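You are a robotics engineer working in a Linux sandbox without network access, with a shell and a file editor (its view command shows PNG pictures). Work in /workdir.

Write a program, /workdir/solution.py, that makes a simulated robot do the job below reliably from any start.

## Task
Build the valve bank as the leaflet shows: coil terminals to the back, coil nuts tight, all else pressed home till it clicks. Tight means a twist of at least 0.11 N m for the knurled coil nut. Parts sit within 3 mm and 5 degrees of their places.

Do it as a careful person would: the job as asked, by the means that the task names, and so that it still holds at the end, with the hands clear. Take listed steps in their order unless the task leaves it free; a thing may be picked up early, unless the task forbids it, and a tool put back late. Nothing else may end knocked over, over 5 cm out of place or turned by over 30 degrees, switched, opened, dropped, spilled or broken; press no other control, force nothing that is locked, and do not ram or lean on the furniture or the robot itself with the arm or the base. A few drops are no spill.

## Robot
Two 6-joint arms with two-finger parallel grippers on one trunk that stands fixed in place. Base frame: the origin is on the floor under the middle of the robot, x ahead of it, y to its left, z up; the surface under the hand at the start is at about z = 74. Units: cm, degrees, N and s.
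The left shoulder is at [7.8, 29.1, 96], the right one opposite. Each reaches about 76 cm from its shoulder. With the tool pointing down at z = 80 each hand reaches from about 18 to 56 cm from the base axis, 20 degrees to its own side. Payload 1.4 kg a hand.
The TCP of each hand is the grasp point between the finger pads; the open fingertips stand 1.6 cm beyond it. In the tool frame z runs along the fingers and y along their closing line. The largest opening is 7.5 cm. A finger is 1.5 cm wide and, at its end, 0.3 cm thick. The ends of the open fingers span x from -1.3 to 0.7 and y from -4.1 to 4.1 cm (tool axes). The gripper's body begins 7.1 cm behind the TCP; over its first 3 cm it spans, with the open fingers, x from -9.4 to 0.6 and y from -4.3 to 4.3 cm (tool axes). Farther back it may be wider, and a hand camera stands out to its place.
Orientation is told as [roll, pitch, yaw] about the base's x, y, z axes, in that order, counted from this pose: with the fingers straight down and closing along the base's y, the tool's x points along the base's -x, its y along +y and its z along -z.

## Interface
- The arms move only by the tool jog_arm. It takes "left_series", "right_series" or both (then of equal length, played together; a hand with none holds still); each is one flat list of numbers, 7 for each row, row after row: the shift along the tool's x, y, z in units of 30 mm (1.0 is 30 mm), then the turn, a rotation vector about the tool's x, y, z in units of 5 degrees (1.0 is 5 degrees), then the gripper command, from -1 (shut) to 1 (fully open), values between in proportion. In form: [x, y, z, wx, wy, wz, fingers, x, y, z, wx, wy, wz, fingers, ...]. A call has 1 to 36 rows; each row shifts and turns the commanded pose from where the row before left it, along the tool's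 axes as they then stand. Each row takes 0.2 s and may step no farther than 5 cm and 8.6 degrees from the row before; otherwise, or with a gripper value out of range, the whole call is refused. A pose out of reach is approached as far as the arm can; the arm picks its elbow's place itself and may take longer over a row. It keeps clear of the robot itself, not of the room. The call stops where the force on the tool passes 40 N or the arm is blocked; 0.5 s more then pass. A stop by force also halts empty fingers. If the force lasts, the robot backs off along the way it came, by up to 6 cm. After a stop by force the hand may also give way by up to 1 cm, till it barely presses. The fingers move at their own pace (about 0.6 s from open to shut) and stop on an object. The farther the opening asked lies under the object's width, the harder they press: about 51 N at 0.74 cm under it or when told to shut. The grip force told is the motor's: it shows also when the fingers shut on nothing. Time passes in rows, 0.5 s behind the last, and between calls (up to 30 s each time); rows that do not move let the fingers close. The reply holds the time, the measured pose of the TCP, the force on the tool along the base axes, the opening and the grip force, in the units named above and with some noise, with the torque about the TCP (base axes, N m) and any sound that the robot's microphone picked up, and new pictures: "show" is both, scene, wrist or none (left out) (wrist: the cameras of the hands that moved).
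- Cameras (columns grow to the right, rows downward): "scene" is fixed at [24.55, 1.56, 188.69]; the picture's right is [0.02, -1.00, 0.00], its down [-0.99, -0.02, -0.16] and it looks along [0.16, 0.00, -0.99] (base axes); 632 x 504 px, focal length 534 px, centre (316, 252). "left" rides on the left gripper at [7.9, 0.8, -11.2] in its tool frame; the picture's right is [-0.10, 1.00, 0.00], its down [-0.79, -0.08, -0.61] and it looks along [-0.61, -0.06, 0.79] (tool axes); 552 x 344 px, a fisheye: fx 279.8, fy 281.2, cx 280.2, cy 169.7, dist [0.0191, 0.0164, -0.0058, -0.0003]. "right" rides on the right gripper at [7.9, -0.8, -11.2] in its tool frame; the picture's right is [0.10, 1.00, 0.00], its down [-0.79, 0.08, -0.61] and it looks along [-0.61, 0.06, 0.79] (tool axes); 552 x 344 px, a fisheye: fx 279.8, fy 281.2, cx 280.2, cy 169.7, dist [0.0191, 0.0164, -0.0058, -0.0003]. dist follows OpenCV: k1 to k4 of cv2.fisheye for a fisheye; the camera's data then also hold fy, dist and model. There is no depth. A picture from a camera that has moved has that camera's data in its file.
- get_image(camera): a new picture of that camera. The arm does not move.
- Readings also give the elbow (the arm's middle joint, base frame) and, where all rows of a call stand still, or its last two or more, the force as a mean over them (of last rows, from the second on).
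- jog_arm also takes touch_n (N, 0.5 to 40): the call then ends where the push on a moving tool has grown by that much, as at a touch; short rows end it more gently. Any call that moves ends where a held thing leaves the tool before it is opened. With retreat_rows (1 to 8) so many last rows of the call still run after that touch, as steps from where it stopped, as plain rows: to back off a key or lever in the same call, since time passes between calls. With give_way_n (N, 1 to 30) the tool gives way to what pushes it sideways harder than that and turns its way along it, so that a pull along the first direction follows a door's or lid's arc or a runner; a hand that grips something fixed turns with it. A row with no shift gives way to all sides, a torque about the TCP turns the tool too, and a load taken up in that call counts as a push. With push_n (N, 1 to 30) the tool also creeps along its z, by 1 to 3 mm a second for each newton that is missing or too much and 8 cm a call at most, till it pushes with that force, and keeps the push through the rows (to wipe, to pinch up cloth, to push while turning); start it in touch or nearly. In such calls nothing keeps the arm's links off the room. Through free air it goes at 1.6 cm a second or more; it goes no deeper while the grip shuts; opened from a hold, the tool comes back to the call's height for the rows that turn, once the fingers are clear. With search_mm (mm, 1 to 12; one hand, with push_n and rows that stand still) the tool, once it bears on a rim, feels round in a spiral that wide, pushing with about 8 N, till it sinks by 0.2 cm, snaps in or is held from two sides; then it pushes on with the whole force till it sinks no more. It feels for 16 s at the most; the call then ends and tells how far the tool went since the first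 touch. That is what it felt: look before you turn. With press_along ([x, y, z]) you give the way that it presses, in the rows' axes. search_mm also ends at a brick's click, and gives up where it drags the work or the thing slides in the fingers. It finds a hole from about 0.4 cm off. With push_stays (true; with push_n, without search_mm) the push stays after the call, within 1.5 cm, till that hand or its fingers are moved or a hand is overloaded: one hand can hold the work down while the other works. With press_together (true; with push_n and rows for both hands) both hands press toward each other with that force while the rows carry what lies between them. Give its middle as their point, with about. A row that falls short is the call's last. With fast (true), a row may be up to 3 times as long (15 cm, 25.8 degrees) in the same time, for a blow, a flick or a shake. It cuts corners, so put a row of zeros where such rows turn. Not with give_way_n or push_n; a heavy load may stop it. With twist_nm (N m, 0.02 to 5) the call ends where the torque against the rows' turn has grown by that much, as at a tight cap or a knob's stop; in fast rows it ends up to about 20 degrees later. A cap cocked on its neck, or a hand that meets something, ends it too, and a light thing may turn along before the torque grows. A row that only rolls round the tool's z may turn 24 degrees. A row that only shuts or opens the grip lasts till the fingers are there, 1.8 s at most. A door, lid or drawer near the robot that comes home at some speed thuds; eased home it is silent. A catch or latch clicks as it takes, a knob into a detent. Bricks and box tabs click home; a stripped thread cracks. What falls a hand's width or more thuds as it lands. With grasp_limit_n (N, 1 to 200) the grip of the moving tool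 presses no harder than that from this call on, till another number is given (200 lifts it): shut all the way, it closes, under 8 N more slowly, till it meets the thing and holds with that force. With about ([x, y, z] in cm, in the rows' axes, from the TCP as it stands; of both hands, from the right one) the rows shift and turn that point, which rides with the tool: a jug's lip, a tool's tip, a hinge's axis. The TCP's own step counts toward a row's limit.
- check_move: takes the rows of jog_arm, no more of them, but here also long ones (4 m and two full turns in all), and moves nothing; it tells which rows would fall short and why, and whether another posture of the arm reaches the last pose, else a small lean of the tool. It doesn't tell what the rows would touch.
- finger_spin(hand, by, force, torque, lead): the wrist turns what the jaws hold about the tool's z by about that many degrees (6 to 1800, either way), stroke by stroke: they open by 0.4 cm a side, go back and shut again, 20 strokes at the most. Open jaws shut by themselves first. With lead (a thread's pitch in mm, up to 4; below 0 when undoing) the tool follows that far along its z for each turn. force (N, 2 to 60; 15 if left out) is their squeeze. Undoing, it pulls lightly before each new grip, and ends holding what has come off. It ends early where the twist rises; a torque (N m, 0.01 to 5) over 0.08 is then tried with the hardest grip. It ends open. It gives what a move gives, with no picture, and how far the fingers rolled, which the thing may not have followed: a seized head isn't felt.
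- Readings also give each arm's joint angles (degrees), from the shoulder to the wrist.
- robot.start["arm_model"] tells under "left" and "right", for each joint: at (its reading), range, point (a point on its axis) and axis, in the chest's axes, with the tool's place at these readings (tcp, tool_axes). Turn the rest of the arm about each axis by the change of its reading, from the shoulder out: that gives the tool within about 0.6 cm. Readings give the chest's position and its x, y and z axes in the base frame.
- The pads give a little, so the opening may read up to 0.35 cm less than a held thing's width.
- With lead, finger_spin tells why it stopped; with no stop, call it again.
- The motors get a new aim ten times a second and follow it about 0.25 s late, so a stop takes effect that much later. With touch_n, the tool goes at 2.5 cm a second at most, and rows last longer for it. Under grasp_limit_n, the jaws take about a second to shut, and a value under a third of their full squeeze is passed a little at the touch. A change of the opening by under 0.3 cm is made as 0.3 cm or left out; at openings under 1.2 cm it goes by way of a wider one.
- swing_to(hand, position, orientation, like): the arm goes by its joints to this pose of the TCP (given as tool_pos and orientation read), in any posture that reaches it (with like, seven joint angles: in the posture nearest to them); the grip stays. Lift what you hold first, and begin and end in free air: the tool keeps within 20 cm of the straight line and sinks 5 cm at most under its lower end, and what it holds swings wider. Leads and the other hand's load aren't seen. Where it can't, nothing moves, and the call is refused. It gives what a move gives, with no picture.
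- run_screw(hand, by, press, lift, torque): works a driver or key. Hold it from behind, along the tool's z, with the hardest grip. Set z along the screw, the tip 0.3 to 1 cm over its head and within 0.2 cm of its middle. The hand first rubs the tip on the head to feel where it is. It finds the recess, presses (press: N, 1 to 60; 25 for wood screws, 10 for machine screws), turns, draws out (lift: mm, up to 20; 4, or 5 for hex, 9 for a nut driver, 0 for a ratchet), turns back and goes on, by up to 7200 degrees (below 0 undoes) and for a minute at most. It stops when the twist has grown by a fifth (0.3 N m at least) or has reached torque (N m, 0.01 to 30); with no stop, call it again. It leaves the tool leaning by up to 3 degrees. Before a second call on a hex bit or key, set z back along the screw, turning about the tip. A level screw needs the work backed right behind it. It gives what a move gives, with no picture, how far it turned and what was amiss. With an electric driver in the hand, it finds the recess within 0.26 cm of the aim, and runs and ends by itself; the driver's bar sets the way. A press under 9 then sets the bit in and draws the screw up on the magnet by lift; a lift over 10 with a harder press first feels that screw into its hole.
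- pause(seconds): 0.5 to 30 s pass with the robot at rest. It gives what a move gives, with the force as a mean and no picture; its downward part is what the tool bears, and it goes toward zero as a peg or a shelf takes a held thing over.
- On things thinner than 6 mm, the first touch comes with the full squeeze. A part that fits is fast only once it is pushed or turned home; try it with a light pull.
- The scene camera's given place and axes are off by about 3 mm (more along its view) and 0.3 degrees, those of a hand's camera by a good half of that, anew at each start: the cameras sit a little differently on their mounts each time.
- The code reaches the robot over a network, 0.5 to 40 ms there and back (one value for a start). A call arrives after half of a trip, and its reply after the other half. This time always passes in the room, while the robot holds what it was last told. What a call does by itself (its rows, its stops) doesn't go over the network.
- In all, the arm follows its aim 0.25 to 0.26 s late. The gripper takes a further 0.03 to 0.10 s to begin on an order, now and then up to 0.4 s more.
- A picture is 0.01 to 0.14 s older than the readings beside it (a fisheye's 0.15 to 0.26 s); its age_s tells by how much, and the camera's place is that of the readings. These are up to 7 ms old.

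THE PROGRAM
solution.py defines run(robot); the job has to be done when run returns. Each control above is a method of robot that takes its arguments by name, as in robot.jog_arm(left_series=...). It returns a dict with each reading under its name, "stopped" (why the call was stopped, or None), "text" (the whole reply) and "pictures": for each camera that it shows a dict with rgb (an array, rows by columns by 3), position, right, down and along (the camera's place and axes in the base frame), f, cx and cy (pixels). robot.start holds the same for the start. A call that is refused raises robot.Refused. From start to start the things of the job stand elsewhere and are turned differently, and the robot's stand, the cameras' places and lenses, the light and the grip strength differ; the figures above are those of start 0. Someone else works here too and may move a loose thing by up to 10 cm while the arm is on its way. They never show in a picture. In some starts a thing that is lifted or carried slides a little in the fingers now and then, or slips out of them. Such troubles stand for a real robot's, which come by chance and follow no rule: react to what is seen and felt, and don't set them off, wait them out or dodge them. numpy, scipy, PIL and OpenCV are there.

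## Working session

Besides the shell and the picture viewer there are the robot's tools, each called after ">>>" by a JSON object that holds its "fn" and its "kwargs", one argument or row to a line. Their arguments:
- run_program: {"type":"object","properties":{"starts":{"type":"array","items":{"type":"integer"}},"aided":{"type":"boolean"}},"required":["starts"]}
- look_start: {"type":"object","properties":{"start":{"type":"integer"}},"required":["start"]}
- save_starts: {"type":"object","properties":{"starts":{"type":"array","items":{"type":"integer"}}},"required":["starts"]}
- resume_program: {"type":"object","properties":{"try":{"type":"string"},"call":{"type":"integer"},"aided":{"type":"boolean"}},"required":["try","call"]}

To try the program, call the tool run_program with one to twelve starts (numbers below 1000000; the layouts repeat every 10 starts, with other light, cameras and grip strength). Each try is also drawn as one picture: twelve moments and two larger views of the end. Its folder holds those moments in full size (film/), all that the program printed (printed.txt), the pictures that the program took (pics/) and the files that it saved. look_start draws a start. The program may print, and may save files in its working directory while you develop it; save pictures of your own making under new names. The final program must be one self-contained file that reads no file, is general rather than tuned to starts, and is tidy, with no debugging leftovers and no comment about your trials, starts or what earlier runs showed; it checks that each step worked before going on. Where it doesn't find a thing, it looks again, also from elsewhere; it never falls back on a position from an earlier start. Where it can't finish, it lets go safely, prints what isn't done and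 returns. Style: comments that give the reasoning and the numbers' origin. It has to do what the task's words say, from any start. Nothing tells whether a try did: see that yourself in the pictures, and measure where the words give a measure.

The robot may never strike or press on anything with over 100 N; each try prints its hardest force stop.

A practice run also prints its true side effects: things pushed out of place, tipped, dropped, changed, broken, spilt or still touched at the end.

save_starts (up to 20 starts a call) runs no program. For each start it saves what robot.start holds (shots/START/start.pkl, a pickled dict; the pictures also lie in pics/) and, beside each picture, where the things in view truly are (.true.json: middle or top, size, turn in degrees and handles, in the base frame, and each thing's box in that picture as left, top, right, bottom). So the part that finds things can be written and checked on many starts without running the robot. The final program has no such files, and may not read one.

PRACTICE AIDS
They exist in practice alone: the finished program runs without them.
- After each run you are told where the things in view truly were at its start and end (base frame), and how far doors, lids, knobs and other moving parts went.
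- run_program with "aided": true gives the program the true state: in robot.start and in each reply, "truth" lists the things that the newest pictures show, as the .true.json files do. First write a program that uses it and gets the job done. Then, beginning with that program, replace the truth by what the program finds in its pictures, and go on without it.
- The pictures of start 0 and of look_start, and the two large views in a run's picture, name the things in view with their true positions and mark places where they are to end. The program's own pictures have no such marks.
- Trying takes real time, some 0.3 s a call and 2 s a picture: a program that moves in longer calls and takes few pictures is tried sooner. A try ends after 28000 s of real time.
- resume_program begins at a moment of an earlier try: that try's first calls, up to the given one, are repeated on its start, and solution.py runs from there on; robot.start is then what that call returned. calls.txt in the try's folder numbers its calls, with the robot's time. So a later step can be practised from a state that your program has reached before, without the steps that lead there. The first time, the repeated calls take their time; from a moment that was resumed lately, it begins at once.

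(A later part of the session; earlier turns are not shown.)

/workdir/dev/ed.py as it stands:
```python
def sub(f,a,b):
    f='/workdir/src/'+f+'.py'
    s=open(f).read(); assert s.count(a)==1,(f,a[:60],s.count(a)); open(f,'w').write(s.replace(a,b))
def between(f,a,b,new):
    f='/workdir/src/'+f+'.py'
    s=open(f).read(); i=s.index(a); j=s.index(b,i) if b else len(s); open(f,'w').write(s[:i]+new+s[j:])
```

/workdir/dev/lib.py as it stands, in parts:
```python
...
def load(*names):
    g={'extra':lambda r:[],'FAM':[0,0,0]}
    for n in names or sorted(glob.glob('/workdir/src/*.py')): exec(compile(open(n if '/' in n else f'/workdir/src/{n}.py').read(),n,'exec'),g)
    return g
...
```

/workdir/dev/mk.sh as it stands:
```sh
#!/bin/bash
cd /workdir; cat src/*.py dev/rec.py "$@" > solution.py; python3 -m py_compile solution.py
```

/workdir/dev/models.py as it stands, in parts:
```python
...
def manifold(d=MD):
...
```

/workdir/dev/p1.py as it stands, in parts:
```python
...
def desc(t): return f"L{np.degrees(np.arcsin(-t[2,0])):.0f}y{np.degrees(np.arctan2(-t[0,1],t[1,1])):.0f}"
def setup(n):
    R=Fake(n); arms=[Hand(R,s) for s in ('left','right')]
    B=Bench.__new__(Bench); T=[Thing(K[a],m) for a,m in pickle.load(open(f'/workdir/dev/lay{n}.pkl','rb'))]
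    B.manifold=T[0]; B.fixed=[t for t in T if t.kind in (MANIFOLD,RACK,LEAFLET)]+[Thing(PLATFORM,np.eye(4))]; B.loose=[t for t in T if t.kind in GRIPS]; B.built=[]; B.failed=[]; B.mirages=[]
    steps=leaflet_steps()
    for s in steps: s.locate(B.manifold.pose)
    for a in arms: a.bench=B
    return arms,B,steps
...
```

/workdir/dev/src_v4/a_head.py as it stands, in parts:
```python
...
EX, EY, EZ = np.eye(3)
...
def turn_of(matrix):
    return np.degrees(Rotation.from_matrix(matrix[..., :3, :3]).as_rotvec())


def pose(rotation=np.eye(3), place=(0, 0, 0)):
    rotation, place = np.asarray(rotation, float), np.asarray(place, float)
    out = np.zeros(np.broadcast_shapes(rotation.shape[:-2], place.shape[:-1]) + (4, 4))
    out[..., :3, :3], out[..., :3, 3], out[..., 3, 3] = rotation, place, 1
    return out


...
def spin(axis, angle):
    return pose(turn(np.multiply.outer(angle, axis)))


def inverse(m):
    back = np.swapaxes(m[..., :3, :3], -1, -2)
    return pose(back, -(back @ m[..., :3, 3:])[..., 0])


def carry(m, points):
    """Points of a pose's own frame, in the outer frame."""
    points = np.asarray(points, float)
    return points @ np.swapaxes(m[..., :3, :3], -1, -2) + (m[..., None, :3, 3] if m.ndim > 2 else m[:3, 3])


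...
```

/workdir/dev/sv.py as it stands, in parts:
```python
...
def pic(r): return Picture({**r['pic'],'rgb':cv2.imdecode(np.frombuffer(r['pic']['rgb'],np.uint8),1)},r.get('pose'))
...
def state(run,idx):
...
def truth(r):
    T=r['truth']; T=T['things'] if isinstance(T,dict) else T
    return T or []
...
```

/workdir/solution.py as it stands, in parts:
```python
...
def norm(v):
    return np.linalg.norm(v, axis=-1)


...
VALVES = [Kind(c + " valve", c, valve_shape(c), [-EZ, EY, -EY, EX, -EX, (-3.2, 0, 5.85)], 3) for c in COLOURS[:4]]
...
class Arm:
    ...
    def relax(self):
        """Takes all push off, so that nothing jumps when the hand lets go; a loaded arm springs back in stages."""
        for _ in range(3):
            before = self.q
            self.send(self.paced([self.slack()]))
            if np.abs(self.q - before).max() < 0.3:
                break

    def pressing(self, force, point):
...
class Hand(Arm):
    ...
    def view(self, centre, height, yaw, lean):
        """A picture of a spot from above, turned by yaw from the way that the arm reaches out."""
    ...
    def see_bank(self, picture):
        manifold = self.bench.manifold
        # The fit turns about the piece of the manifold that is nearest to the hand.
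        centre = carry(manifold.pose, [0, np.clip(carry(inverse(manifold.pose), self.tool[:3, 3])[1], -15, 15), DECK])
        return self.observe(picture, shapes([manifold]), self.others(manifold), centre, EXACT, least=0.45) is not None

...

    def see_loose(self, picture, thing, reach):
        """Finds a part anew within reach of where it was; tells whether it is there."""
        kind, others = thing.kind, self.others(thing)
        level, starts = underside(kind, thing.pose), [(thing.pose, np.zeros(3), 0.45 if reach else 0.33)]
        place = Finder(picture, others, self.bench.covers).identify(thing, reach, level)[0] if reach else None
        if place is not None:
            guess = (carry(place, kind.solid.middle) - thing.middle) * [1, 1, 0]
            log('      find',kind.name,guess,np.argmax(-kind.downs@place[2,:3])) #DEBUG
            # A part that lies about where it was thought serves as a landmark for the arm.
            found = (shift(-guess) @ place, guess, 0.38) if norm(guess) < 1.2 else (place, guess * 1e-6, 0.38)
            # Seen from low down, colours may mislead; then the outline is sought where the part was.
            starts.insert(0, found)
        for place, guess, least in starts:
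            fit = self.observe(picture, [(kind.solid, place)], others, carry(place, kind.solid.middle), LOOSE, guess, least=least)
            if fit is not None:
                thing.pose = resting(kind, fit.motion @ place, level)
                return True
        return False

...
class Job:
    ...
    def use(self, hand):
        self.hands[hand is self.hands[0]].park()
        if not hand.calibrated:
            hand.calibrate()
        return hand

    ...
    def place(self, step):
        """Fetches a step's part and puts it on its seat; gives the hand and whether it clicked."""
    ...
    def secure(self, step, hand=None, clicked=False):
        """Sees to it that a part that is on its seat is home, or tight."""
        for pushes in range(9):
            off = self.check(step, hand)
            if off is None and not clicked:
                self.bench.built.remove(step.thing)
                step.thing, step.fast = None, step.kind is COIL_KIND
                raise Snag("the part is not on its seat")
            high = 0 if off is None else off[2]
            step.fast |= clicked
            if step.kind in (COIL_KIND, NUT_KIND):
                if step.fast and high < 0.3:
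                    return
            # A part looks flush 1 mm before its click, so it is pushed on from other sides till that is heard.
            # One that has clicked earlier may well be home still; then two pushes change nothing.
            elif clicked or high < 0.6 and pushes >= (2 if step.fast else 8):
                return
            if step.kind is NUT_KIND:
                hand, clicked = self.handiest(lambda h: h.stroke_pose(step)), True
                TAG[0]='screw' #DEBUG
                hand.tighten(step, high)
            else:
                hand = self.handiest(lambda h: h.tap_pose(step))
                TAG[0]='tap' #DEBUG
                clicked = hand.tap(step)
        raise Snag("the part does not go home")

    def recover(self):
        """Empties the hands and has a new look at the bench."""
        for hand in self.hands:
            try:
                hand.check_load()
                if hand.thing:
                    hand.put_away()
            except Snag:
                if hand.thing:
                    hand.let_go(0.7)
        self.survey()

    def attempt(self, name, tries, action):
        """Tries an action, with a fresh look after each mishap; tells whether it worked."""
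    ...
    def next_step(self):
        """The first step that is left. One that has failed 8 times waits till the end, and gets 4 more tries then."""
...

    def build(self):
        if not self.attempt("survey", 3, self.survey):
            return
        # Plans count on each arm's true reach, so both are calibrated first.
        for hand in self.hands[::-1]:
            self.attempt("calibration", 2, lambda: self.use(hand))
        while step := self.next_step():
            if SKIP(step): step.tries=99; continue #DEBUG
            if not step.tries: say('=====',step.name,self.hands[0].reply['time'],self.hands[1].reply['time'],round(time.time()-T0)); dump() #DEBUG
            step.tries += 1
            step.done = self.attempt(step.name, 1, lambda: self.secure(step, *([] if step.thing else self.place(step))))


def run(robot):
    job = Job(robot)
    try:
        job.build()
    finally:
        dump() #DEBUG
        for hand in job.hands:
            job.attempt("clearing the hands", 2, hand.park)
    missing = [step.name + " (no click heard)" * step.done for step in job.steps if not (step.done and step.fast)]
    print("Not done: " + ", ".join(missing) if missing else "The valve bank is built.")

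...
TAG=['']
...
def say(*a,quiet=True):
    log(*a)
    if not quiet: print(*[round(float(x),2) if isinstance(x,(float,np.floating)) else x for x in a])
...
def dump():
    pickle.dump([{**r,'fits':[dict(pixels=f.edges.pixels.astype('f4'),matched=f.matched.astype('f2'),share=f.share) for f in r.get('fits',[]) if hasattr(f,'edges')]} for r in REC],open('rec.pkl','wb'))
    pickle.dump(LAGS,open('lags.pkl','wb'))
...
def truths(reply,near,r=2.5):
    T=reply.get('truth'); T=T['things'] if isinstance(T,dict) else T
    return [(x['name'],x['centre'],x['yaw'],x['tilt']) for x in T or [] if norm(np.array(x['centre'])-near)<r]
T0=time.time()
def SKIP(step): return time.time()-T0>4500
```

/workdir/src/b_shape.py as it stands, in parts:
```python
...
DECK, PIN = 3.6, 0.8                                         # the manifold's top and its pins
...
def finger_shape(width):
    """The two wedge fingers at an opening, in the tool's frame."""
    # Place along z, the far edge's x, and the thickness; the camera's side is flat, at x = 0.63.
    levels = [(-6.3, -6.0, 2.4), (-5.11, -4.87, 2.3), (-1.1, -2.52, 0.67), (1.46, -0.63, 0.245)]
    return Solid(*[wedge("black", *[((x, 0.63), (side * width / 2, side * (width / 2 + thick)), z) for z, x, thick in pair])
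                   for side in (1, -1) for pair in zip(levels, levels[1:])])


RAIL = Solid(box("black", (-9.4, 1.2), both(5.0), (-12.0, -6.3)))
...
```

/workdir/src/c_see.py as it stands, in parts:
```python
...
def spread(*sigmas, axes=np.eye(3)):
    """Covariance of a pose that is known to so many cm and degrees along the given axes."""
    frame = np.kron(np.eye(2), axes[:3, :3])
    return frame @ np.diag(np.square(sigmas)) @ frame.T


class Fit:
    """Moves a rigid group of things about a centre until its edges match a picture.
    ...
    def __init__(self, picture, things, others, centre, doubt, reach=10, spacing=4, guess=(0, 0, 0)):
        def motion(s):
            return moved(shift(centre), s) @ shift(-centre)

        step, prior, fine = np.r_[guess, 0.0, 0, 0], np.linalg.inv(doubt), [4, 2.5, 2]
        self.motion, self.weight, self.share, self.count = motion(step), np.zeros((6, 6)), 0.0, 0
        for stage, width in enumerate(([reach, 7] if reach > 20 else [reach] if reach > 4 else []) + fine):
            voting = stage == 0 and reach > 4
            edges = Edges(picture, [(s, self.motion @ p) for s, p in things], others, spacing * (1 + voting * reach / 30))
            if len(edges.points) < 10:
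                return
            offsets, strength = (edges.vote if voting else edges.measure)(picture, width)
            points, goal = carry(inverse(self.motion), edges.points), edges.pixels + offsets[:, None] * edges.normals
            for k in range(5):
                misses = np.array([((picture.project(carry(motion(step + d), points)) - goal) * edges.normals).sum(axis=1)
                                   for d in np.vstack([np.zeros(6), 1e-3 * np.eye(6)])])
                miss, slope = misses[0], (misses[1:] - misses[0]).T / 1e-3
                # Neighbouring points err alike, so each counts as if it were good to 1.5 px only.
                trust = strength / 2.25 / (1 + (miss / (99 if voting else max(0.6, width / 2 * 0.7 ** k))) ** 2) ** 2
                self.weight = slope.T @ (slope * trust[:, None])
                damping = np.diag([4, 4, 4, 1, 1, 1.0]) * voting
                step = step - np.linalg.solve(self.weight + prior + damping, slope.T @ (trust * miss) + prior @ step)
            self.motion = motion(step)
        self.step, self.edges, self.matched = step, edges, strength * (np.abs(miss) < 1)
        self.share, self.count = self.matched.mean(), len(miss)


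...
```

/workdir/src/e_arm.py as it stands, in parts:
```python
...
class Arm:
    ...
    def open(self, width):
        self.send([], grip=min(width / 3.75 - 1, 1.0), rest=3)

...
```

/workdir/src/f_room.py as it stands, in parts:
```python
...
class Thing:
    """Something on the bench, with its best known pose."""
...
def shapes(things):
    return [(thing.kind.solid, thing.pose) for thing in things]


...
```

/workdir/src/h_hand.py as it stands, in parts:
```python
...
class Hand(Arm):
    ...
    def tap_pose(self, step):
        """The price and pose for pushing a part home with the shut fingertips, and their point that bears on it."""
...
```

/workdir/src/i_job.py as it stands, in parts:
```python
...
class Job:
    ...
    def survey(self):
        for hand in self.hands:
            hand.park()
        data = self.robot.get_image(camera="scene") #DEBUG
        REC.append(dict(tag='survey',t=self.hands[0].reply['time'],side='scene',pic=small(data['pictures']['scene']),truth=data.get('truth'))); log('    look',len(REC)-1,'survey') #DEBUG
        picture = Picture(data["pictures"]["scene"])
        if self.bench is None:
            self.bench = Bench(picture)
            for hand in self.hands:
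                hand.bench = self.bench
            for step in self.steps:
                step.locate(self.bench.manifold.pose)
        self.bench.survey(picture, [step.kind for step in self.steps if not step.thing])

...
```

```bash
cd /workdir; python3 - <<'E'
import pickle,numpy as np
for run in ('028_start8','027_start5'):
  R=pickle.load(open(f'runs/{run}/rec.pkl','rb')); last={}
  for i,r in enumerate(R):
    T=r.get('truth'); T=T['things'] if isinstance(T,dict) else T
    for x in T or []:
        if 'valve' in x['name'] and x['centre'][2]>80 and 'nut' not in x['name'] and 'coil' not in x['name']:
            v=(tuple(x['centre']),x['yaw'],x['tilt'])
            if last.get(x['name'])!=v and not r['tag'].startswith('insert '+x['name'][:4]): last[x['name']]=v; print(run,i,r['tag'],x['name'],v)
E
```

```text
028_start8 34 check blue valve blue bank valve ((48.5, -7.4, 80.6), -90.0, 1)
028_start8 51 check green valve green bank valve ((48.5, -12.3, 80.6), -90.0, 1)
028_start8 62 check yellow valve yellow bank valve ((48.5, -17.0, 80.6), -90.0, 0)
028_start8 80 check orange valve orange bank valve ((48.5, -21.8, 80.6), -90.0, 0)
028_start8 101 insert coil on the blue valve blue bank valve ((48.5, -7.4, 80.6), -90.0, 0)
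028_start8 112 insert coil on the green valve green bank valve ((48.5, -12.2, 80.6), -90.0, 0)
028_start8 143 check nut on the blue valve blue bank valve ((48.5, -7.4, 80.6), -90.0, 1)
028_start8 145 screw blue bank valve ((48.5, -7.4, 80.6), -90.0, 0)
028_start8 148 screw blue bank valve ((48.5, -7.5, 80.6), -90.0, 1)
028_start8 150 screw blue bank valve ((48.5, -7.4, 80.6), -90.0, 1)
028_start8 152 screw blue bank valve ((48.5, -7.5, 80.6), -90.0, 1)
028_start8 154 screw blue bank valve ((48.5, -7.4, 80.6), -90.0, 1)
028_start8 155 screw blue bank valve ((48.5, -7.4, 80.6), -90.0, 0)
028_start8 165 check nut on the green valve green bank valve ((48.5, -12.3, 80.7), -90.0, 1)
028_start8 167 screw green bank valve ((48.5, -12.3, 80.6), -90.0, 1)
028_start8 168 screw green bank valve ((48.5, -12.3, 80.7), -90.0, 1)
028_start8 169 screw green bank valve ((48.5, -12.2, 80.7), -90.0, 0)
028_start8 170 screw green bank valve ((48.5, -12.3, 80.7), -90.0, 1)
028_start8 177 screw green bank valve ((48.5, -12.3, 80.6), -90.0, 1)
028_start8 195 check nut on the yellow valve yellow bank valve ((48.5, -16.9, 80.7), -90.0, 1)
028_start8 197 screw yellow bank valve ((48.5, -17.0, 80.6), -90.0, 1)
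028_start8 198 screw yellow bank valve ((48.5, -17.0, 80.6), -90.0, 0)
028_start8 200 screw yellow bank valve ((48.5, -17.0, 80.6), -90.0, 1)
028_start8 201 screw yellow bank valve ((48.5, -17.0, 80.6), -90.0, 0)
028_start8 203 screw yellow bank valve ((48.5, -17.0, 80.6), -90.0, 1)
028_start8 207 screw yellow bank valve ((48.5, -17.0, 80.6), -90.0, 0)
028_start8 451 survey green bank valve ((48.5, -12.0, 80.7), -90.0, 4)
028_start8 451 survey yellow bank valve ((48.5, -16.9, 80.6), -90.0, 1)
028_start8 552 survey yellow bank valve ((48.5, -17.1, 80.7), -90.0, 2)
028_start8 592 insert stopper in the yellow valve yellow bank valve ((48.5, -17.0, 80.6), -90.0, 0)
027_start5 17 check blue valve blue bank valve ((48.5, 2.6, 80.6), -90.0, 0)
027_start5 27 check green valve green bank valve ((48.5, -2.2, 80.6), -90.0, 0)
027_start5 38 check yellow valve yellow bank valve ((48.5, -7.0, 80.6), -90.0, 0)
027_start5 52 check orange valve orange bank valve ((48.5, -11.8, 80.6), -90.0, 0)
027_start5 96 check nut on the blue valve blue bank valve ((48.5, 2.6, 80.7), -90.0, 2)
027_start5 99 screw blue bank valve ((48.5, 2.5, 80.7), -90.0, 2)
027_start5 100 screw blue bank valve ((48.5, 2.6, 80.6), -90.0, 1)
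027_start5 105 screw blue bank valve ((48.5, 2.6, 80.7), -90.0, 1)
027_start5 106 screw blue bank valve ((48.5, 2.6, 80.6), -90.0, 1)
027_start5 107 screw blue bank valve ((48.5, 2.5, 80.7), -90.0, 1)
027_start5 108 screw blue bank valve ((48.5, 2.6, 80.6), -90.0, 1)
027_start5 112 screw blue bank valve ((48.5, 2.5, 80.7), -90.0, 1)
027_start5 113 check nut on the blue valve blue bank valve ((48.5, 2.6, 80.7), -91.0, 1)
027_start5 123 screw green bank valve ((48.5, -2.3, 80.6), -90.0, 1)
027_start5 125 screw green bank valve ((48.5, -2.2, 80.6), -90.0, 1)
027_start5 126 screw green bank valve ((48.5, -2.2, 80.6), -90.0, 0)
027_start5 153 screw yellow bank valve ((48.5, -7.0, 80.6), -90.0, 1)
027_start5 155 check nut on the yellow valve yellow bank valve ((48.5, -7.0, 80.7), -90.0, 1)
027_start5 186 check stopper in the yellow valve yellow bank valve ((48.5, -7.0, 80.6), -90.0, 0)
027_start5 195 check stopper in the orange valve orange bank valve ((48.5, -12.0, 80.7), -90.0, 4)
027_start5 197 check stopper in the orange valve orange bank valve ((48.5, -11.9, 80.7), -90.0, 1)
```

```bash
cd /workdir/dev; cat lib.py | head -30; cat > k1.py <<'E'
# sideways tilt of valves with what sits on them, against the truth
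from sv import *
np.set_printoptions(precision=2)
for a in sys.argv[1:]:
    run,ids=a.split(':')
    for idx in map(int,ids.split(',')):
        R,B,steps=state(run,idx); r=R[idx]; P=pic(r); own=[(finger_shape(r['width']),r['tool']),(RAIL,r['tool'])]
        m=B.manifold; c=carry(m.pose,[0,np.clip(carry(inverse(m.pose),r['tool'][:3,3])[1],-15,15),DECK])
        f=Fit(P,shapes([m]),shapes(B.built)+own,c,spread(.3,.3,.3,1,1,1),10,5); P.pose=inverse(f.motion)@P.pose
        T={x['name'].split()[0]:x for x in truth(r) if 'bank valve' in x['name']}; o=[]
        for v in steps[:4]:
            th=[s.thing for s in steps if s.thing and (s is v or v in s.hosts)]
            others=shapes([t for t in [m]+B.built if t not in th])+own; res=[]
            for t in (0,3,-3):
                lean=v.seat@spin(EX,t)@inverse(v.seat)
                g=Fit(P,[(x.kind.solid,lean@x.pose) for x in th],others,v.seat[:3,3],spread(.05,.05,.05,2,.5,.7),4,3)
                res.append((g.share,g.count,turn_of(g.motion@lean)[0]))
            b=max(res); x=T.get(v.name.split()[0])
            o.append(f"{v.name[:3]} {b[2]:.1f} ({b[0]:.2f},{b[1]}) first {res[0][2]:.1f} true {x and x['tilt']}")
        print(run,idx,r['tag'][:13],round(f.share,2),' | '.join(o),flush=True)
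E
grep -n "look .* \(check\|tap\)" ../runs/028_start8/log.txt | awk '{print $3,$4,$5}' | tail -42 | tr '\n' ';'; python3 k1.py 028_start8:165,195,210,432,436,440,444,448,449,450,592,595 027_start5:96,186,195,197
```

```text
import pickle,sys,os,glob
def load(*names):
    g={'extra':lambda r:[],'FAM':[0,0,0]}
    for n in names or sorted(glob.glob('/workdir/src/*.py')): exec(compile(open(n if '/' in n else f'/workdir/src/{n}.py').read(),n,'exec'),g)
    return g
class Fake:
    def __init__(s,n=0): s.start=pickle.load(open(f'/workdir/shots/{n}/start.pkl','rb'))
421 check stopper;422 check stopper;423 check stopper;424 check stopper;425 tap 5267.8;426 check stopper;427 check stopper;428 check stopper;429 check stopper;430 tap 5325.3;431 check stopper;432 check stopper;433 check stopper;434 check stopper;435 tap 5381.5;436 check stopper;437 check stopper;438 check stopper;439 check stopper;440 tap 5437.5;441 check stopper;442 check stopper;443 check stopper;444 check stopper;495 check stopper;496 tap 6086.1;497 check stopper;508 check back;509 tap 6197.5;510 check back;522 check front;523 tap 6301.1;524 check front;532 check gauge;533 tap 6368.1;534 check gauge;546 check nipple;547 tap 6480.1;548 check nipple;593 check stopper;594 tap 7023.4;595 check stopper;028_start8 165 check nut on  0.79 blu -0.5 (0.63,315) first -0.2 true 0 | gre -0.6 (0.70,542) first -0.4 true 1 | yel -1.2 (0.77,351) first -1.2 true 0 | ora -1.2 (0.80,220) first -0.3 true 0
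028_start8 195 check nut on  0.75 blu -0.7 (0.12,677) first -0.7 true 0 | gre -2.4 (0.11,290) first -0.4 true 1 | yel -2.7 (0.12,118) first 0.0 true 1 | ora -0.2 (0.35,50) first -0.2 true 0
028_start8 210 pick nut 0.0 blu 3.0 (0.00,0) first 0.0 true 0 | gre 3.0 (0.00,0) first 0.0 true 1 | yel 3.0 (0.00,0) first 0.0 true 0 | ora 3.0 (0.00,0) first 0.0 true 0
028_start8 432 check stopper 0.88 blu 0.2 (0.89,201) first 0.2 true 0 | gre 0.9 (0.83,337) first 1.5 true 1 | yel 0.0 (0.74,346) first 0.0 true 0 | ora -0.2 (0.83,182) first -0.5 true 0
028_start8 436 check stopper 0.91 blu -0.1 (0.88,516) first 0.0 true 0 | gre 1.0 (0.86,367) first 1.0 true 1 | yel -0.2 (0.68,322) first -0.2 true 0 | ora -0.4 (0.89,458) first -0.6 true 0
028_start8 440 tap 0.91 blu 3.0 (0.00,0) first 0.0 true 0 | gre 0.3 (0.72,418) first 0.7 true 1 | yel -1.1 (0.69,518) first -1.1 true 0 | ora -1.6 (0.79,295) first -1.3 true 0
028_start8 444 check stopper 0.88 blu -0.1 (0.89,188) first -0.1 true 0 | gre 1.7 (0.84,200) first 1.3 true 1 | yel -0.0 (0.68,244) first -0.3 true 0 | ora -0.6 (0.88,344) first -0.6 true 0Traceback (most recent call last):
  File "/workdir/dev/k1.py", line 7, in <module>
    R,B,steps=state(run,idx); r=R[idx]; P=pic(r); own=[(finger_shape(r['width']),r['tool']),(RAIL,r['tool'])]
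                                                                     ~^^^^^^^^^
KeyError: 'width'
```

```bash
cd /workdir/dev; grep -n "look 44[5-9]\|look 45[01]" ../runs/028_start8/log.txt; sed -n '/look 444 /,/look 451 /p' ../runs/028_start8/log.txt | grep -v "obs \|found\|pulse\|poise\|rest " | cut -c1-170; python3 k1.py 028_start8:495,497,592,595 027_start5:96,186,195,197
```

```text
3351:    look 445 survey
3362:    look 446 confirm stopper 5511.6
3369:    look 447 pick stopper 5546.9
3377:    look 448 survey
3388:    look 449 confirm stopper 5570.0
3395:    look 450 drag 5607.3
3404:    look 451 survey
    look 444 check stopper in the yellow valve 5490.0
    off stopper in the yellow valve None []
SNAG stopper in the yellow valve Snag('the part is not on its seat') ['attempt', '<lambda>', 'secure']
    look 445 survey
   later gauge [ 57.9  -33.42  76.09] 0.11
   later stopper [ 54.57 -63.36  74.63] 3.5
== early stopper [ 48.55 -18.44  80.93]
    look 446 confirm stopper 5511.6
      find stopper [ 0.37  0.55 -0.  ] 0
== hard stopper [ 48.59 -17.92  80.93] 14.72 6.56 [-8.   13.86  0.  ]
   pick stopper R [ 48.59 -17.92  80.93] lean 40.0 yaw -5.69 w 1.27 $ 5.0 34.65 False False
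    look 447 pick stopper 5546.9
      find stopper [-0.55  0.    0.  ] 0
SNAG stopper in the yellow valve Snag('no hand can take it') ['<lambda>', 'place', 'bring_forward', 'make_way']
===== stopper in the orange valve 4947.6 5546.9 3008
    look 448 survey
   later gauge [ 57.9  -33.42  76.09] 0.11
   later stopper [ 54.57 -63.36  74.63] 3.5
== early stopper [ 48.48 -18.2   80.93]
    look 449 confirm stopper 5570.0
      find stopper [ 0.37  0.37 -0.  ] 0
== hard stopper [ 48.57 -17.92  80.93] 13.28 6.56 [-8.   13.86  0.  ]
== drag stopper [ 48.57 -17.92  80.93] [-8.   13.86  0.  ] lean 37.5 [-0.4   0.87  0.3   0.69  0.5  -0.53 -0.61 -0.   -0.79]
    look 450 drag 5607.3
      lower 1.79 2.41 [ 0.    1.93 -0.19  0.26 -0.38 -0.03] [-1.74  1.43]
    drag [-8.   13.86  0.  ] 1.5 [-0.23 -0.21 -0.36 -0.54  0.78 -0.09] [-2.5, -2.2, 3.9]
    dragged [-8.56 13.87 -0.89  0.16  1.84 -0.3 ] [-3.8, -4.0, 0.3] 
    look 451 survey
028_start8 495 check stopper 0.99 blu 3.0 (0.00,0) first 0.0 true 0 | gre -3.2 (0.79,374) first -2.9 true 4 | yel -0.7 (0.75,496) first -0.8 true 1 | ora 0.3 (0.67,271) first 0.3 true 0
028_start8 497 check stopper 0.87 blu 0.6 (0.87,387) first 0.1 true 0 | gre -3.3 (0.85,437) first -3.1 true 4 | yel -1.1 (0.77,328) first -1.4 true 1 | ora -0.3 (0.83,332) first -0.3 true 0
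028_start8 592 insert stoppe 0.81 blu 0.1 (0.77,430) first 0.1 true 0 | gre -3.6 (0.63,300) first -0.2 true 4 | yel -0.4 (0.78,520) first -0.4 true 0 | ora -0.6 (0.78,539) first -0.8 true 0
028_start8 595 check stopper 0.9 blu 0.5 (0.91,436) first 0.2 true 0 | gre -3.1 (0.91,301) first -3.3 true 4 | yel -0.3 (0.80,341) first -0.2 true 0 | ora -0.3 (0.82,240) first -0.5 true 0
027_start5 96 check nut on  0.76 blu 2.0 (0.66,498) first 2.0 true 2 | gre 0.5 (0.84,525) first 0.4 true 0 | yel 0.4 (0.88,395) first 0.4 true 0 | ora 0.2 (0.84,265) first 0.2 true 0
027_start5 186 check stopper 0.9 blu 0.2 (0.73,391) first 0.2 true 1 | gre 0.4 (0.67,242) first 0.2 true 0 | yel -0.2 (0.77,299) first -0.2 true 0 | ora -0.4 (0.87,496) first -0.3 true 0
027_start5 195 check stopper 0.87 blu 1.7 (0.44,99) first -0.5 true 1 | gre -0.2 (0.72,186) first -0.2 true 0 | yel -0.6 (0.81,489) first -0.6 true 0 | ora 3.2 (0.80,529) first 3.2 true 4
027_start5 197 check stopper 0.86 blu -0.4 (0.45,118) first -0.4 true 1 | gre -0.5 (0.82,220) first -0.2 true 0 | yel -0.3 (0.79,519) first -0.5 true 0 | ora 0.6 (0.80,512) first 0.9 true 1
```

```bash
cd /workdir; python3 - <<'E'
import pickle,numpy as np,glob
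for d in sorted(glob.glob('runs/02[5-8]*/rec.pkl')):
  R=pickle.load(open(d,'rb')); hist={}
  for i,r in enumerate(R):
    T=r.get('truth'); T=T['things'] if isinstance(T,dict) else T
    for x in T or []:
        if 'coil' in x['name'] and 'nut' not in x['name'] and 81.5<x['centre'][2]<81.9:
            h=hist.setdefault(round((x['centre'][1]-0)/4.8+0.01),[])
            if not h or h[-1][1]!=x['yaw']: h.append((r['tag'][:9],x['yaw']))
  print(d.split('/')[1],' | '.join(' '.join(f'{t[:3]}{-90-y:.0f}' for t,y in h) for h in hist.values()))
E
```

```text
025_start1 
025_start4 
025_start7 
025_start8 
026_start1 
026_start7 
026_start8 
026_start9 
027_start4 ins1 che0 scr1 | ins0 | ins1 | ins0 che-1 scr-2 scr-1
027_start5 ins0 che-1 scr1 scr2 scr3 scr4 | ins0 che1 che2 | ins0 che1 | ins0 che1 | che1
027_start6 ins0 che-1 che0 | ins0 | ins0 | ins0
027_start8 ins0 | ins-1 che0 | ins0 | ins0
028_start0 ins0 | ins0 | ins-1 che0 che1 | ins0 scr1
028_start1 ins0 che1 scr0 scr1 scr0 scr-1 scr0 scr-1 scr0 | ins0 scr-1 scr-2 scr-1 scr-2 scr-1 | ins1 che0 scr4 scr3 scr4 scr3 scr4 scr3 scr4 | ins0 che-2 scr-3 scr-2 scr3 scr0 scr1 scr0
028_start7 ins0 che2 | ins1 che2 | ins0 che1 scr2 | ins-1
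028_start8 ins0 che1 sur0 sur1 pic0 pic1 con0 con1 con0 con1 sur0 sur1 pic0 pic1 pic0 pic1 pic0 pic1 put0 put1 pic0 pic1 pic0 pic1 pic0 pic1 pic0 pic1 put0 put1 pic0 pic1 pic0 pic1 pic0 pic1 pic0 pic1 pic0 pic1 put0 put1 pic0 pic1 pic0 pic1 pic0 pic1 pic0 pic1 put0 put1 pic0 pic1 pic0 pic1 pic0 pic1 pic0 pic1 pic0 pic1 put0 put1 pic0 pic1 pic0 pic1 pic0 pic1 pic0 pic1 put0 put1 sur0 sur1 pic0 pic1 pic0 pic1 pic0 pic1 ins0 ins1 ins0 ins1 ins0 ins1 ins0 ins1 che0 che1 tap0 tap1 che0 che1 pic0 pic1 pic0 pic1 pic0 pic1 put0 put1 pic0 pic1 pic0 pic1 pic0 pic1 ins0 ins1 ins0 ins1 ins0 ins1 che0 che1 tap0 tap1 che0 che1 pic0 pic1 pic0 pic1 pic0 pic1 put0 put1 pic0 pic1 pic0 pic1 pic0 pic1 ins0 ins1 ins0 ins1 ins0 ins1 ins0 ins1 che0 che1 tap0 tap1 che0 che1 pic0 pic1 pic0 pic1 pic0 pic1 ins0 ins1 ins0 ins1 ins0 ins1 ins0 ins1 che0 che1 tap0 tap1 che0 che1 pic0 pic1 pic0 pic1 pic0 pic1 put0 put1 pic0 pic1 pic0 pic1 pic0 pic1 ins0 ins1 ins0 ins1 ins0 ins1 ins0 ins1 che0 che1 tap0 tap1 che0 che1 sur0 sur1 con0 con1 dra0 dra1 sur0 sur1 pic0 pic1 pic0 pic1 pic0 pic1 put0 put1 pic0 pic1 pic0 pic1 pic0 pic1 pic0 pic1 pic0 pic1 put0 put1 pic0 pic1 pic0 pic1 pic0 pic1 pic0 pic1 pic0 pic1 pic0 pic1 put0 put1 pic0 pic1 pic0 pic1 pic0 pic1 pic0 pic1 pic0 pic1 pic0 pic1 put0 put1 pic0 pic1 pic0 pic1 pic0 pic1 pic0 pic1 pic0 pic1 pic0 pic1 put0 put1 pic0 pic1 pic0 pic1 pic0 pic1 pic0 pic1 pic0 pic1 pic0 pic1 ins0 ins1 ins0 ins1 ins0 ins1 che0 che1 tap0 tap1 che0 che1 | ins0 | ins-1 che0 che-1 che0 | ins0 che1
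```

```bash
cd /workdir; PYTHONPATH=dev python3 - <<'E'
from ed import *
sub('h_hand','''    def see_loose(self, picture, thing, reach):''','''    def see_tilt(self, picture, step, things):
        """Degrees by which a valve and the things on it lean; 0 if they do not show clearly."""
        self.see_bank(picture)
        best = 0.5, 0.0
        for tilt in step.seat @ spin(EX, np.array([0.0, 3, -3])) @ inverse(step.seat):
            group = [(solid, tilt @ place) for solid, place in shapes(things)]
            fit = Fit(picture, group, self.others(*things), step.seat[:3, 3], spread(0.05, 0.05, 0.05, 2, 0.5, 0.7), 4, 3)
            best = max(best, (fit.share, norm(turn_of(fit.motion @ tilt)[:2])))
        say('    tilt',step.name,best[0],best[1],[x[1:] for x in truths(self.reply,things[0].middle,1.5) if 'bank valve' in x[0]]) #DEBUG
        return best[1]

    def see_loose(self, picture, thing, reach):''')
sub('i_job','''            if off is None and not clicked:
                self.bench''','''            # One that still stands far proud after three pushes has missed its hole, and counts as loose again.
            if not clicked and (off is None or pushes > 2 and off[2] > 0.6 and not step.fast):
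                self.bench''')
sub('i_job','''    def recover(self):''','''    def inspect(self):
        """A valve that has clicked can still be left leaning by 4 degrees; one that leans by 2 is pressed down again."""
        for valve in self.steps:
            if valve.kind in VALVES and valve.done:
                hand = self.use(self.hands[int(valve.seat[1, 3] < 0)])
                TAG[0]='inspect' #DEBUG
                things = [step.thing for step in self.steps if step.thing and valve in (step, *step.hosts)]
                valve.done = hand.see_tilt(hand.view(valve.seat[:3, 3], 11, 0, 25), valve, things) < 2

    def recover(self):''')
between('i_job','''        while step := self.next_step():''','''

def run(robot):''','''        for _ in range(3):
            self.work()
            self.attempt("last look", 2, self.inspect)
            if not self.next_step():
                break
''')
sub('i_job','''    def build(self):''','''    def work(self):
        while step := self.next_step():
            if SKIP(step): step.tries=99; continue #DEBUG
            if not step.tries: say('=====',step.name,self.hands[0].reply['time'],self.hands[1].reply['time'],round(time.time()-T0)); dump() #DEBUG
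            step.tries += 1
            step.done = self.attempt(step.name, 1, lambda: self.secure(step, *([] if step.thing else self.place(step))))

    def build(self):''')
E
dev/mk.sh; python3 dev/undef.py solution.py; cat dev/p1.py | head -40
```

```text
undefined set()
unknown self attrs {'STEP'}
unused set()
from lib import *
import time
G=load(); G['log']=lambda *a:None; globals().update(G)
np.set_printoptions(precision=1,suppress=True,linewidth=200)
K={k.name:k for k in VALVES+[PLATE,NIPPLE,GAUGE,COIL_KIND,NUT_KIND,STOPPER,SILENCER,MANIFOLD,RACK,LEAFLET,PLATFORM]}
def desc(t): return f"L{np.degrees(np.arcsin(-t[2,0])):.0f}y{np.degrees(np.arctan2(-t[0,1],t[1,1])):.0f}"
def setup(n):
    R=Fake(n); arms=[Hand(R,s) for s in ('left','right')]
    B=Bench.__new__(Bench); T=[Thing(K[a],m) for a,m in pickle.load(open(f'/workdir/dev/lay{n}.pkl','rb'))]
    B.manifold=T[0]; B.fixed=[t for t in T if t.kind in (MANIFOLD,RACK,LEAFLET)]+[Thing(PLATFORM,np.eye(4))]; B.loose=[t for t in T if t.kind in GRIPS]; B.built=[]; B.failed=[]; B.mirages=[]
    steps=leaflet_steps()
    for s in steps: s.locate(B.manifold.pose)
    for a in arms: a.bench=B
    return arms,B,steps
if __name__=='__main__':
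  for n in map(int,sys.argv[1:]):
    t0=time.time(); arms,B,steps=setup(n)
    print('== layout',n); moves=0
    for st in steps:
        kind=st.kind; th=min([t for t in B.loose if t.kind is kind],key=lambda t:norm(t.middle-st.seat[:3,3])); s=f"{kind.name[:6]} ({th.middle[0]:.0f},{th.middle[1]:.0f})"
        P=Plan(B,arms,th,st); P.total=0
        for k in range(5):
            c=P.choose(lambda p:0,False,13)
            if c is None: s+=f' NO PLAN r={min(norm(th.middle[:2]-a.base[:2]) for a in arms):.1f} fin={P.finish.min():.1f}'; break
            pk,b,home=c; a,g=pk.arm[b],pk.grip[b]; moves+=1
            s+=f" | {'LR'[a]} w{P.grips.widths[g]:.1f} {desc(pk.tool[b])}{'S' if pk.skewed[b] else ''} ${pk.price[b]:.0f}+{P.grips.prices[g]:.0f}"
            if home: s+=f" home ${P.finish[a,g]:.0f}"; break
            e=P.stops.best(a,g,P.onward); th.pose=P.stops.places[P.stops.place[e]]; s+=f" >({th.middle[0]:.0f},{th.middle[1]:.0f}) {desc(P.stops.tool[e])} ${P.stops.price[e]:.0f}"
        B.loose.remove(th); th.pose=st.seat; B.built.append(th); st.thing=th
        if kind is NUT_KIND: s+=' strokes '+' '.join(f"{p:.0f} {desc(t)} {a}" for p,t,a in [h.stroke_pose(st) for h in arms])
        else: s+=' tap '+' '.join(f"{p:.0f} {desc(t)}" for p,t,_ in [h.tap_pose(st) for h in arms])
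        if os.environ.get('V') or 'NO' in s or k>=2 or P.total>22 : print(s)
    print('moves',moves,round(time.time()-t0))
```

```bash
cd /workdir/dev; cat > p7.py <<'E'
from p1 import *
for n in range(10):
    arms,B,steps=setup(n); B.loose=[]
    for st in steps: st.thing=Thing(st.kind,st.seat); B.built.append(st.thing)
    print(n,B.manifold.pose[:2,3],' | '.join(' '.join(f"{p:.0f} {desc(t)}" for p,t,_ in [h.tap_pose(st) for h in arms]) for st in steps[:5]))
E
python3 p7.py
```

```text
0 [48.1 -2.4] 4 L10y-120 8 L25y75 | 5 L10y-135 6 L20y75 | 4 L20y-90 2 L10y90 | 6 L30y-90 1 L10y90 | 6 L35y-45 0 L10y-0
1 [53.  -1.8] 7 L20y-90 10 L35y30 | 8 L25y-75 10 L30y75 | 8 L30y-60 8 L25y75 | 10 L35y-45 7 L20y90 | 7 L40y-30 1 L10y120
2 [48.1 -7.4] 2 L10y-90 4 L20y90 | 4 L20y-90 2 L10y90 | 6 L30y-90 1 L10y90 | 10 L35y-45 4 L10y90 | 8 L40y-30 0 L10y-0
3 [48.3 -1.4] 4 L10y-120 8 L30y60 | 4 L10y-135 7 L20y75 | 6 L20y-75 6 L15y90 | 8 L25y-75 4 L10y120 | 5 L30y-45 0 L10y-0
4 [48.3 -7.4] 5 L10y-105 7 L20y90 | 7 L25y-75 5 L10y105 | 6 L30y-75 2 L5y105 | 10 L35y-45 1 L10y90 | 8 L40y-30 0 L10y-0
5 [49.  -7.7] 6 L15y-90 7 L25y75 | 7 L25y-75 5 L10y135 | 8 L30y-60 4 L10y120 | 10 L35y-45 4 L10y90 | 8 L45y-30 0 L10y-0
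6 [ 49. -17.] 9 L30y-75 4 L10y105 | 10 L35y-45 4 L10y90 | 12 L40y-45 4 L10y90 | 14 L50y-45 4 L10y90 | inf L-20y-0 0 L10y-0
7 [ 48.  -16.9] 8 L25y-75 4 L10y90 | 10 L35y-15 4 L10y90 | 12 L40y-30 4 L10y90 | 14 L50y-45 4 L10y90 | inf L-20y-0 0 L10y-0
8 [ 48.2 -17.3] 8 L30y-60 4 L10y90 | 10 L35y-45 4 L10y90 | 12 L40y-45 4 L10y90 | 14 L50y-45 4 L10y90 | inf L-20y-0 0 L10y-0
9 [ 49.2 -17.1] 9 L30y-75 4 L10y105 | 10 L35y-45 4 L10y90 | 12 L40y-45 4 L10y90 | 14 L50y-45 4 L10y90 | inf L-20y-0 0 L10y-0
```

```bash
cd /workdir; PYTHONPATH=dev python3 - <<'E'
from ed import *
sub('i_job','''        data = self.robot.get_image(camera="scene") #DEBUG
''','''        data = self.robot.get_image(camera="scene")
''')
sub('c_see','''        self.step, self.edges, self.matched = step, edges, strength * (np.abs(miss) < 1)
        self.share, self.count = self.matched.mean(), len(miss)
''','''        self.step, self.share, self.count = step, np.mean(strength * (np.abs(miss) < 1)), len(miss)
        self.edges, self.matched = edges, strength * (np.abs(miss) < 1) #DEBUG
''')
E
cat > dev/final.sh <<'E'
#!/bin/bash
# final.sh [out]: the program without its debugging lines
cd /workdir; cat src/*.py | grep -v '#DEBUG$' > ${1:-solution.py}; python3 -m py_compile ${1:-solution.py}; python3 dev/undef.py ${1:-solution.py}
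E
chmod +x dev/final.sh; dev/final.sh /tmp/fin.py; grep -c "" /tmp/fin.py; grep -n "DEBUG\|log(\|say(\|TAG\|REC" /tmp/fin.py | grep -v "np.log("; dev/mk.sh; cp -r src dev/src_v5
```

```text
undefined set()
unknown self attrs {'STEP'}
unused set()
2199
```

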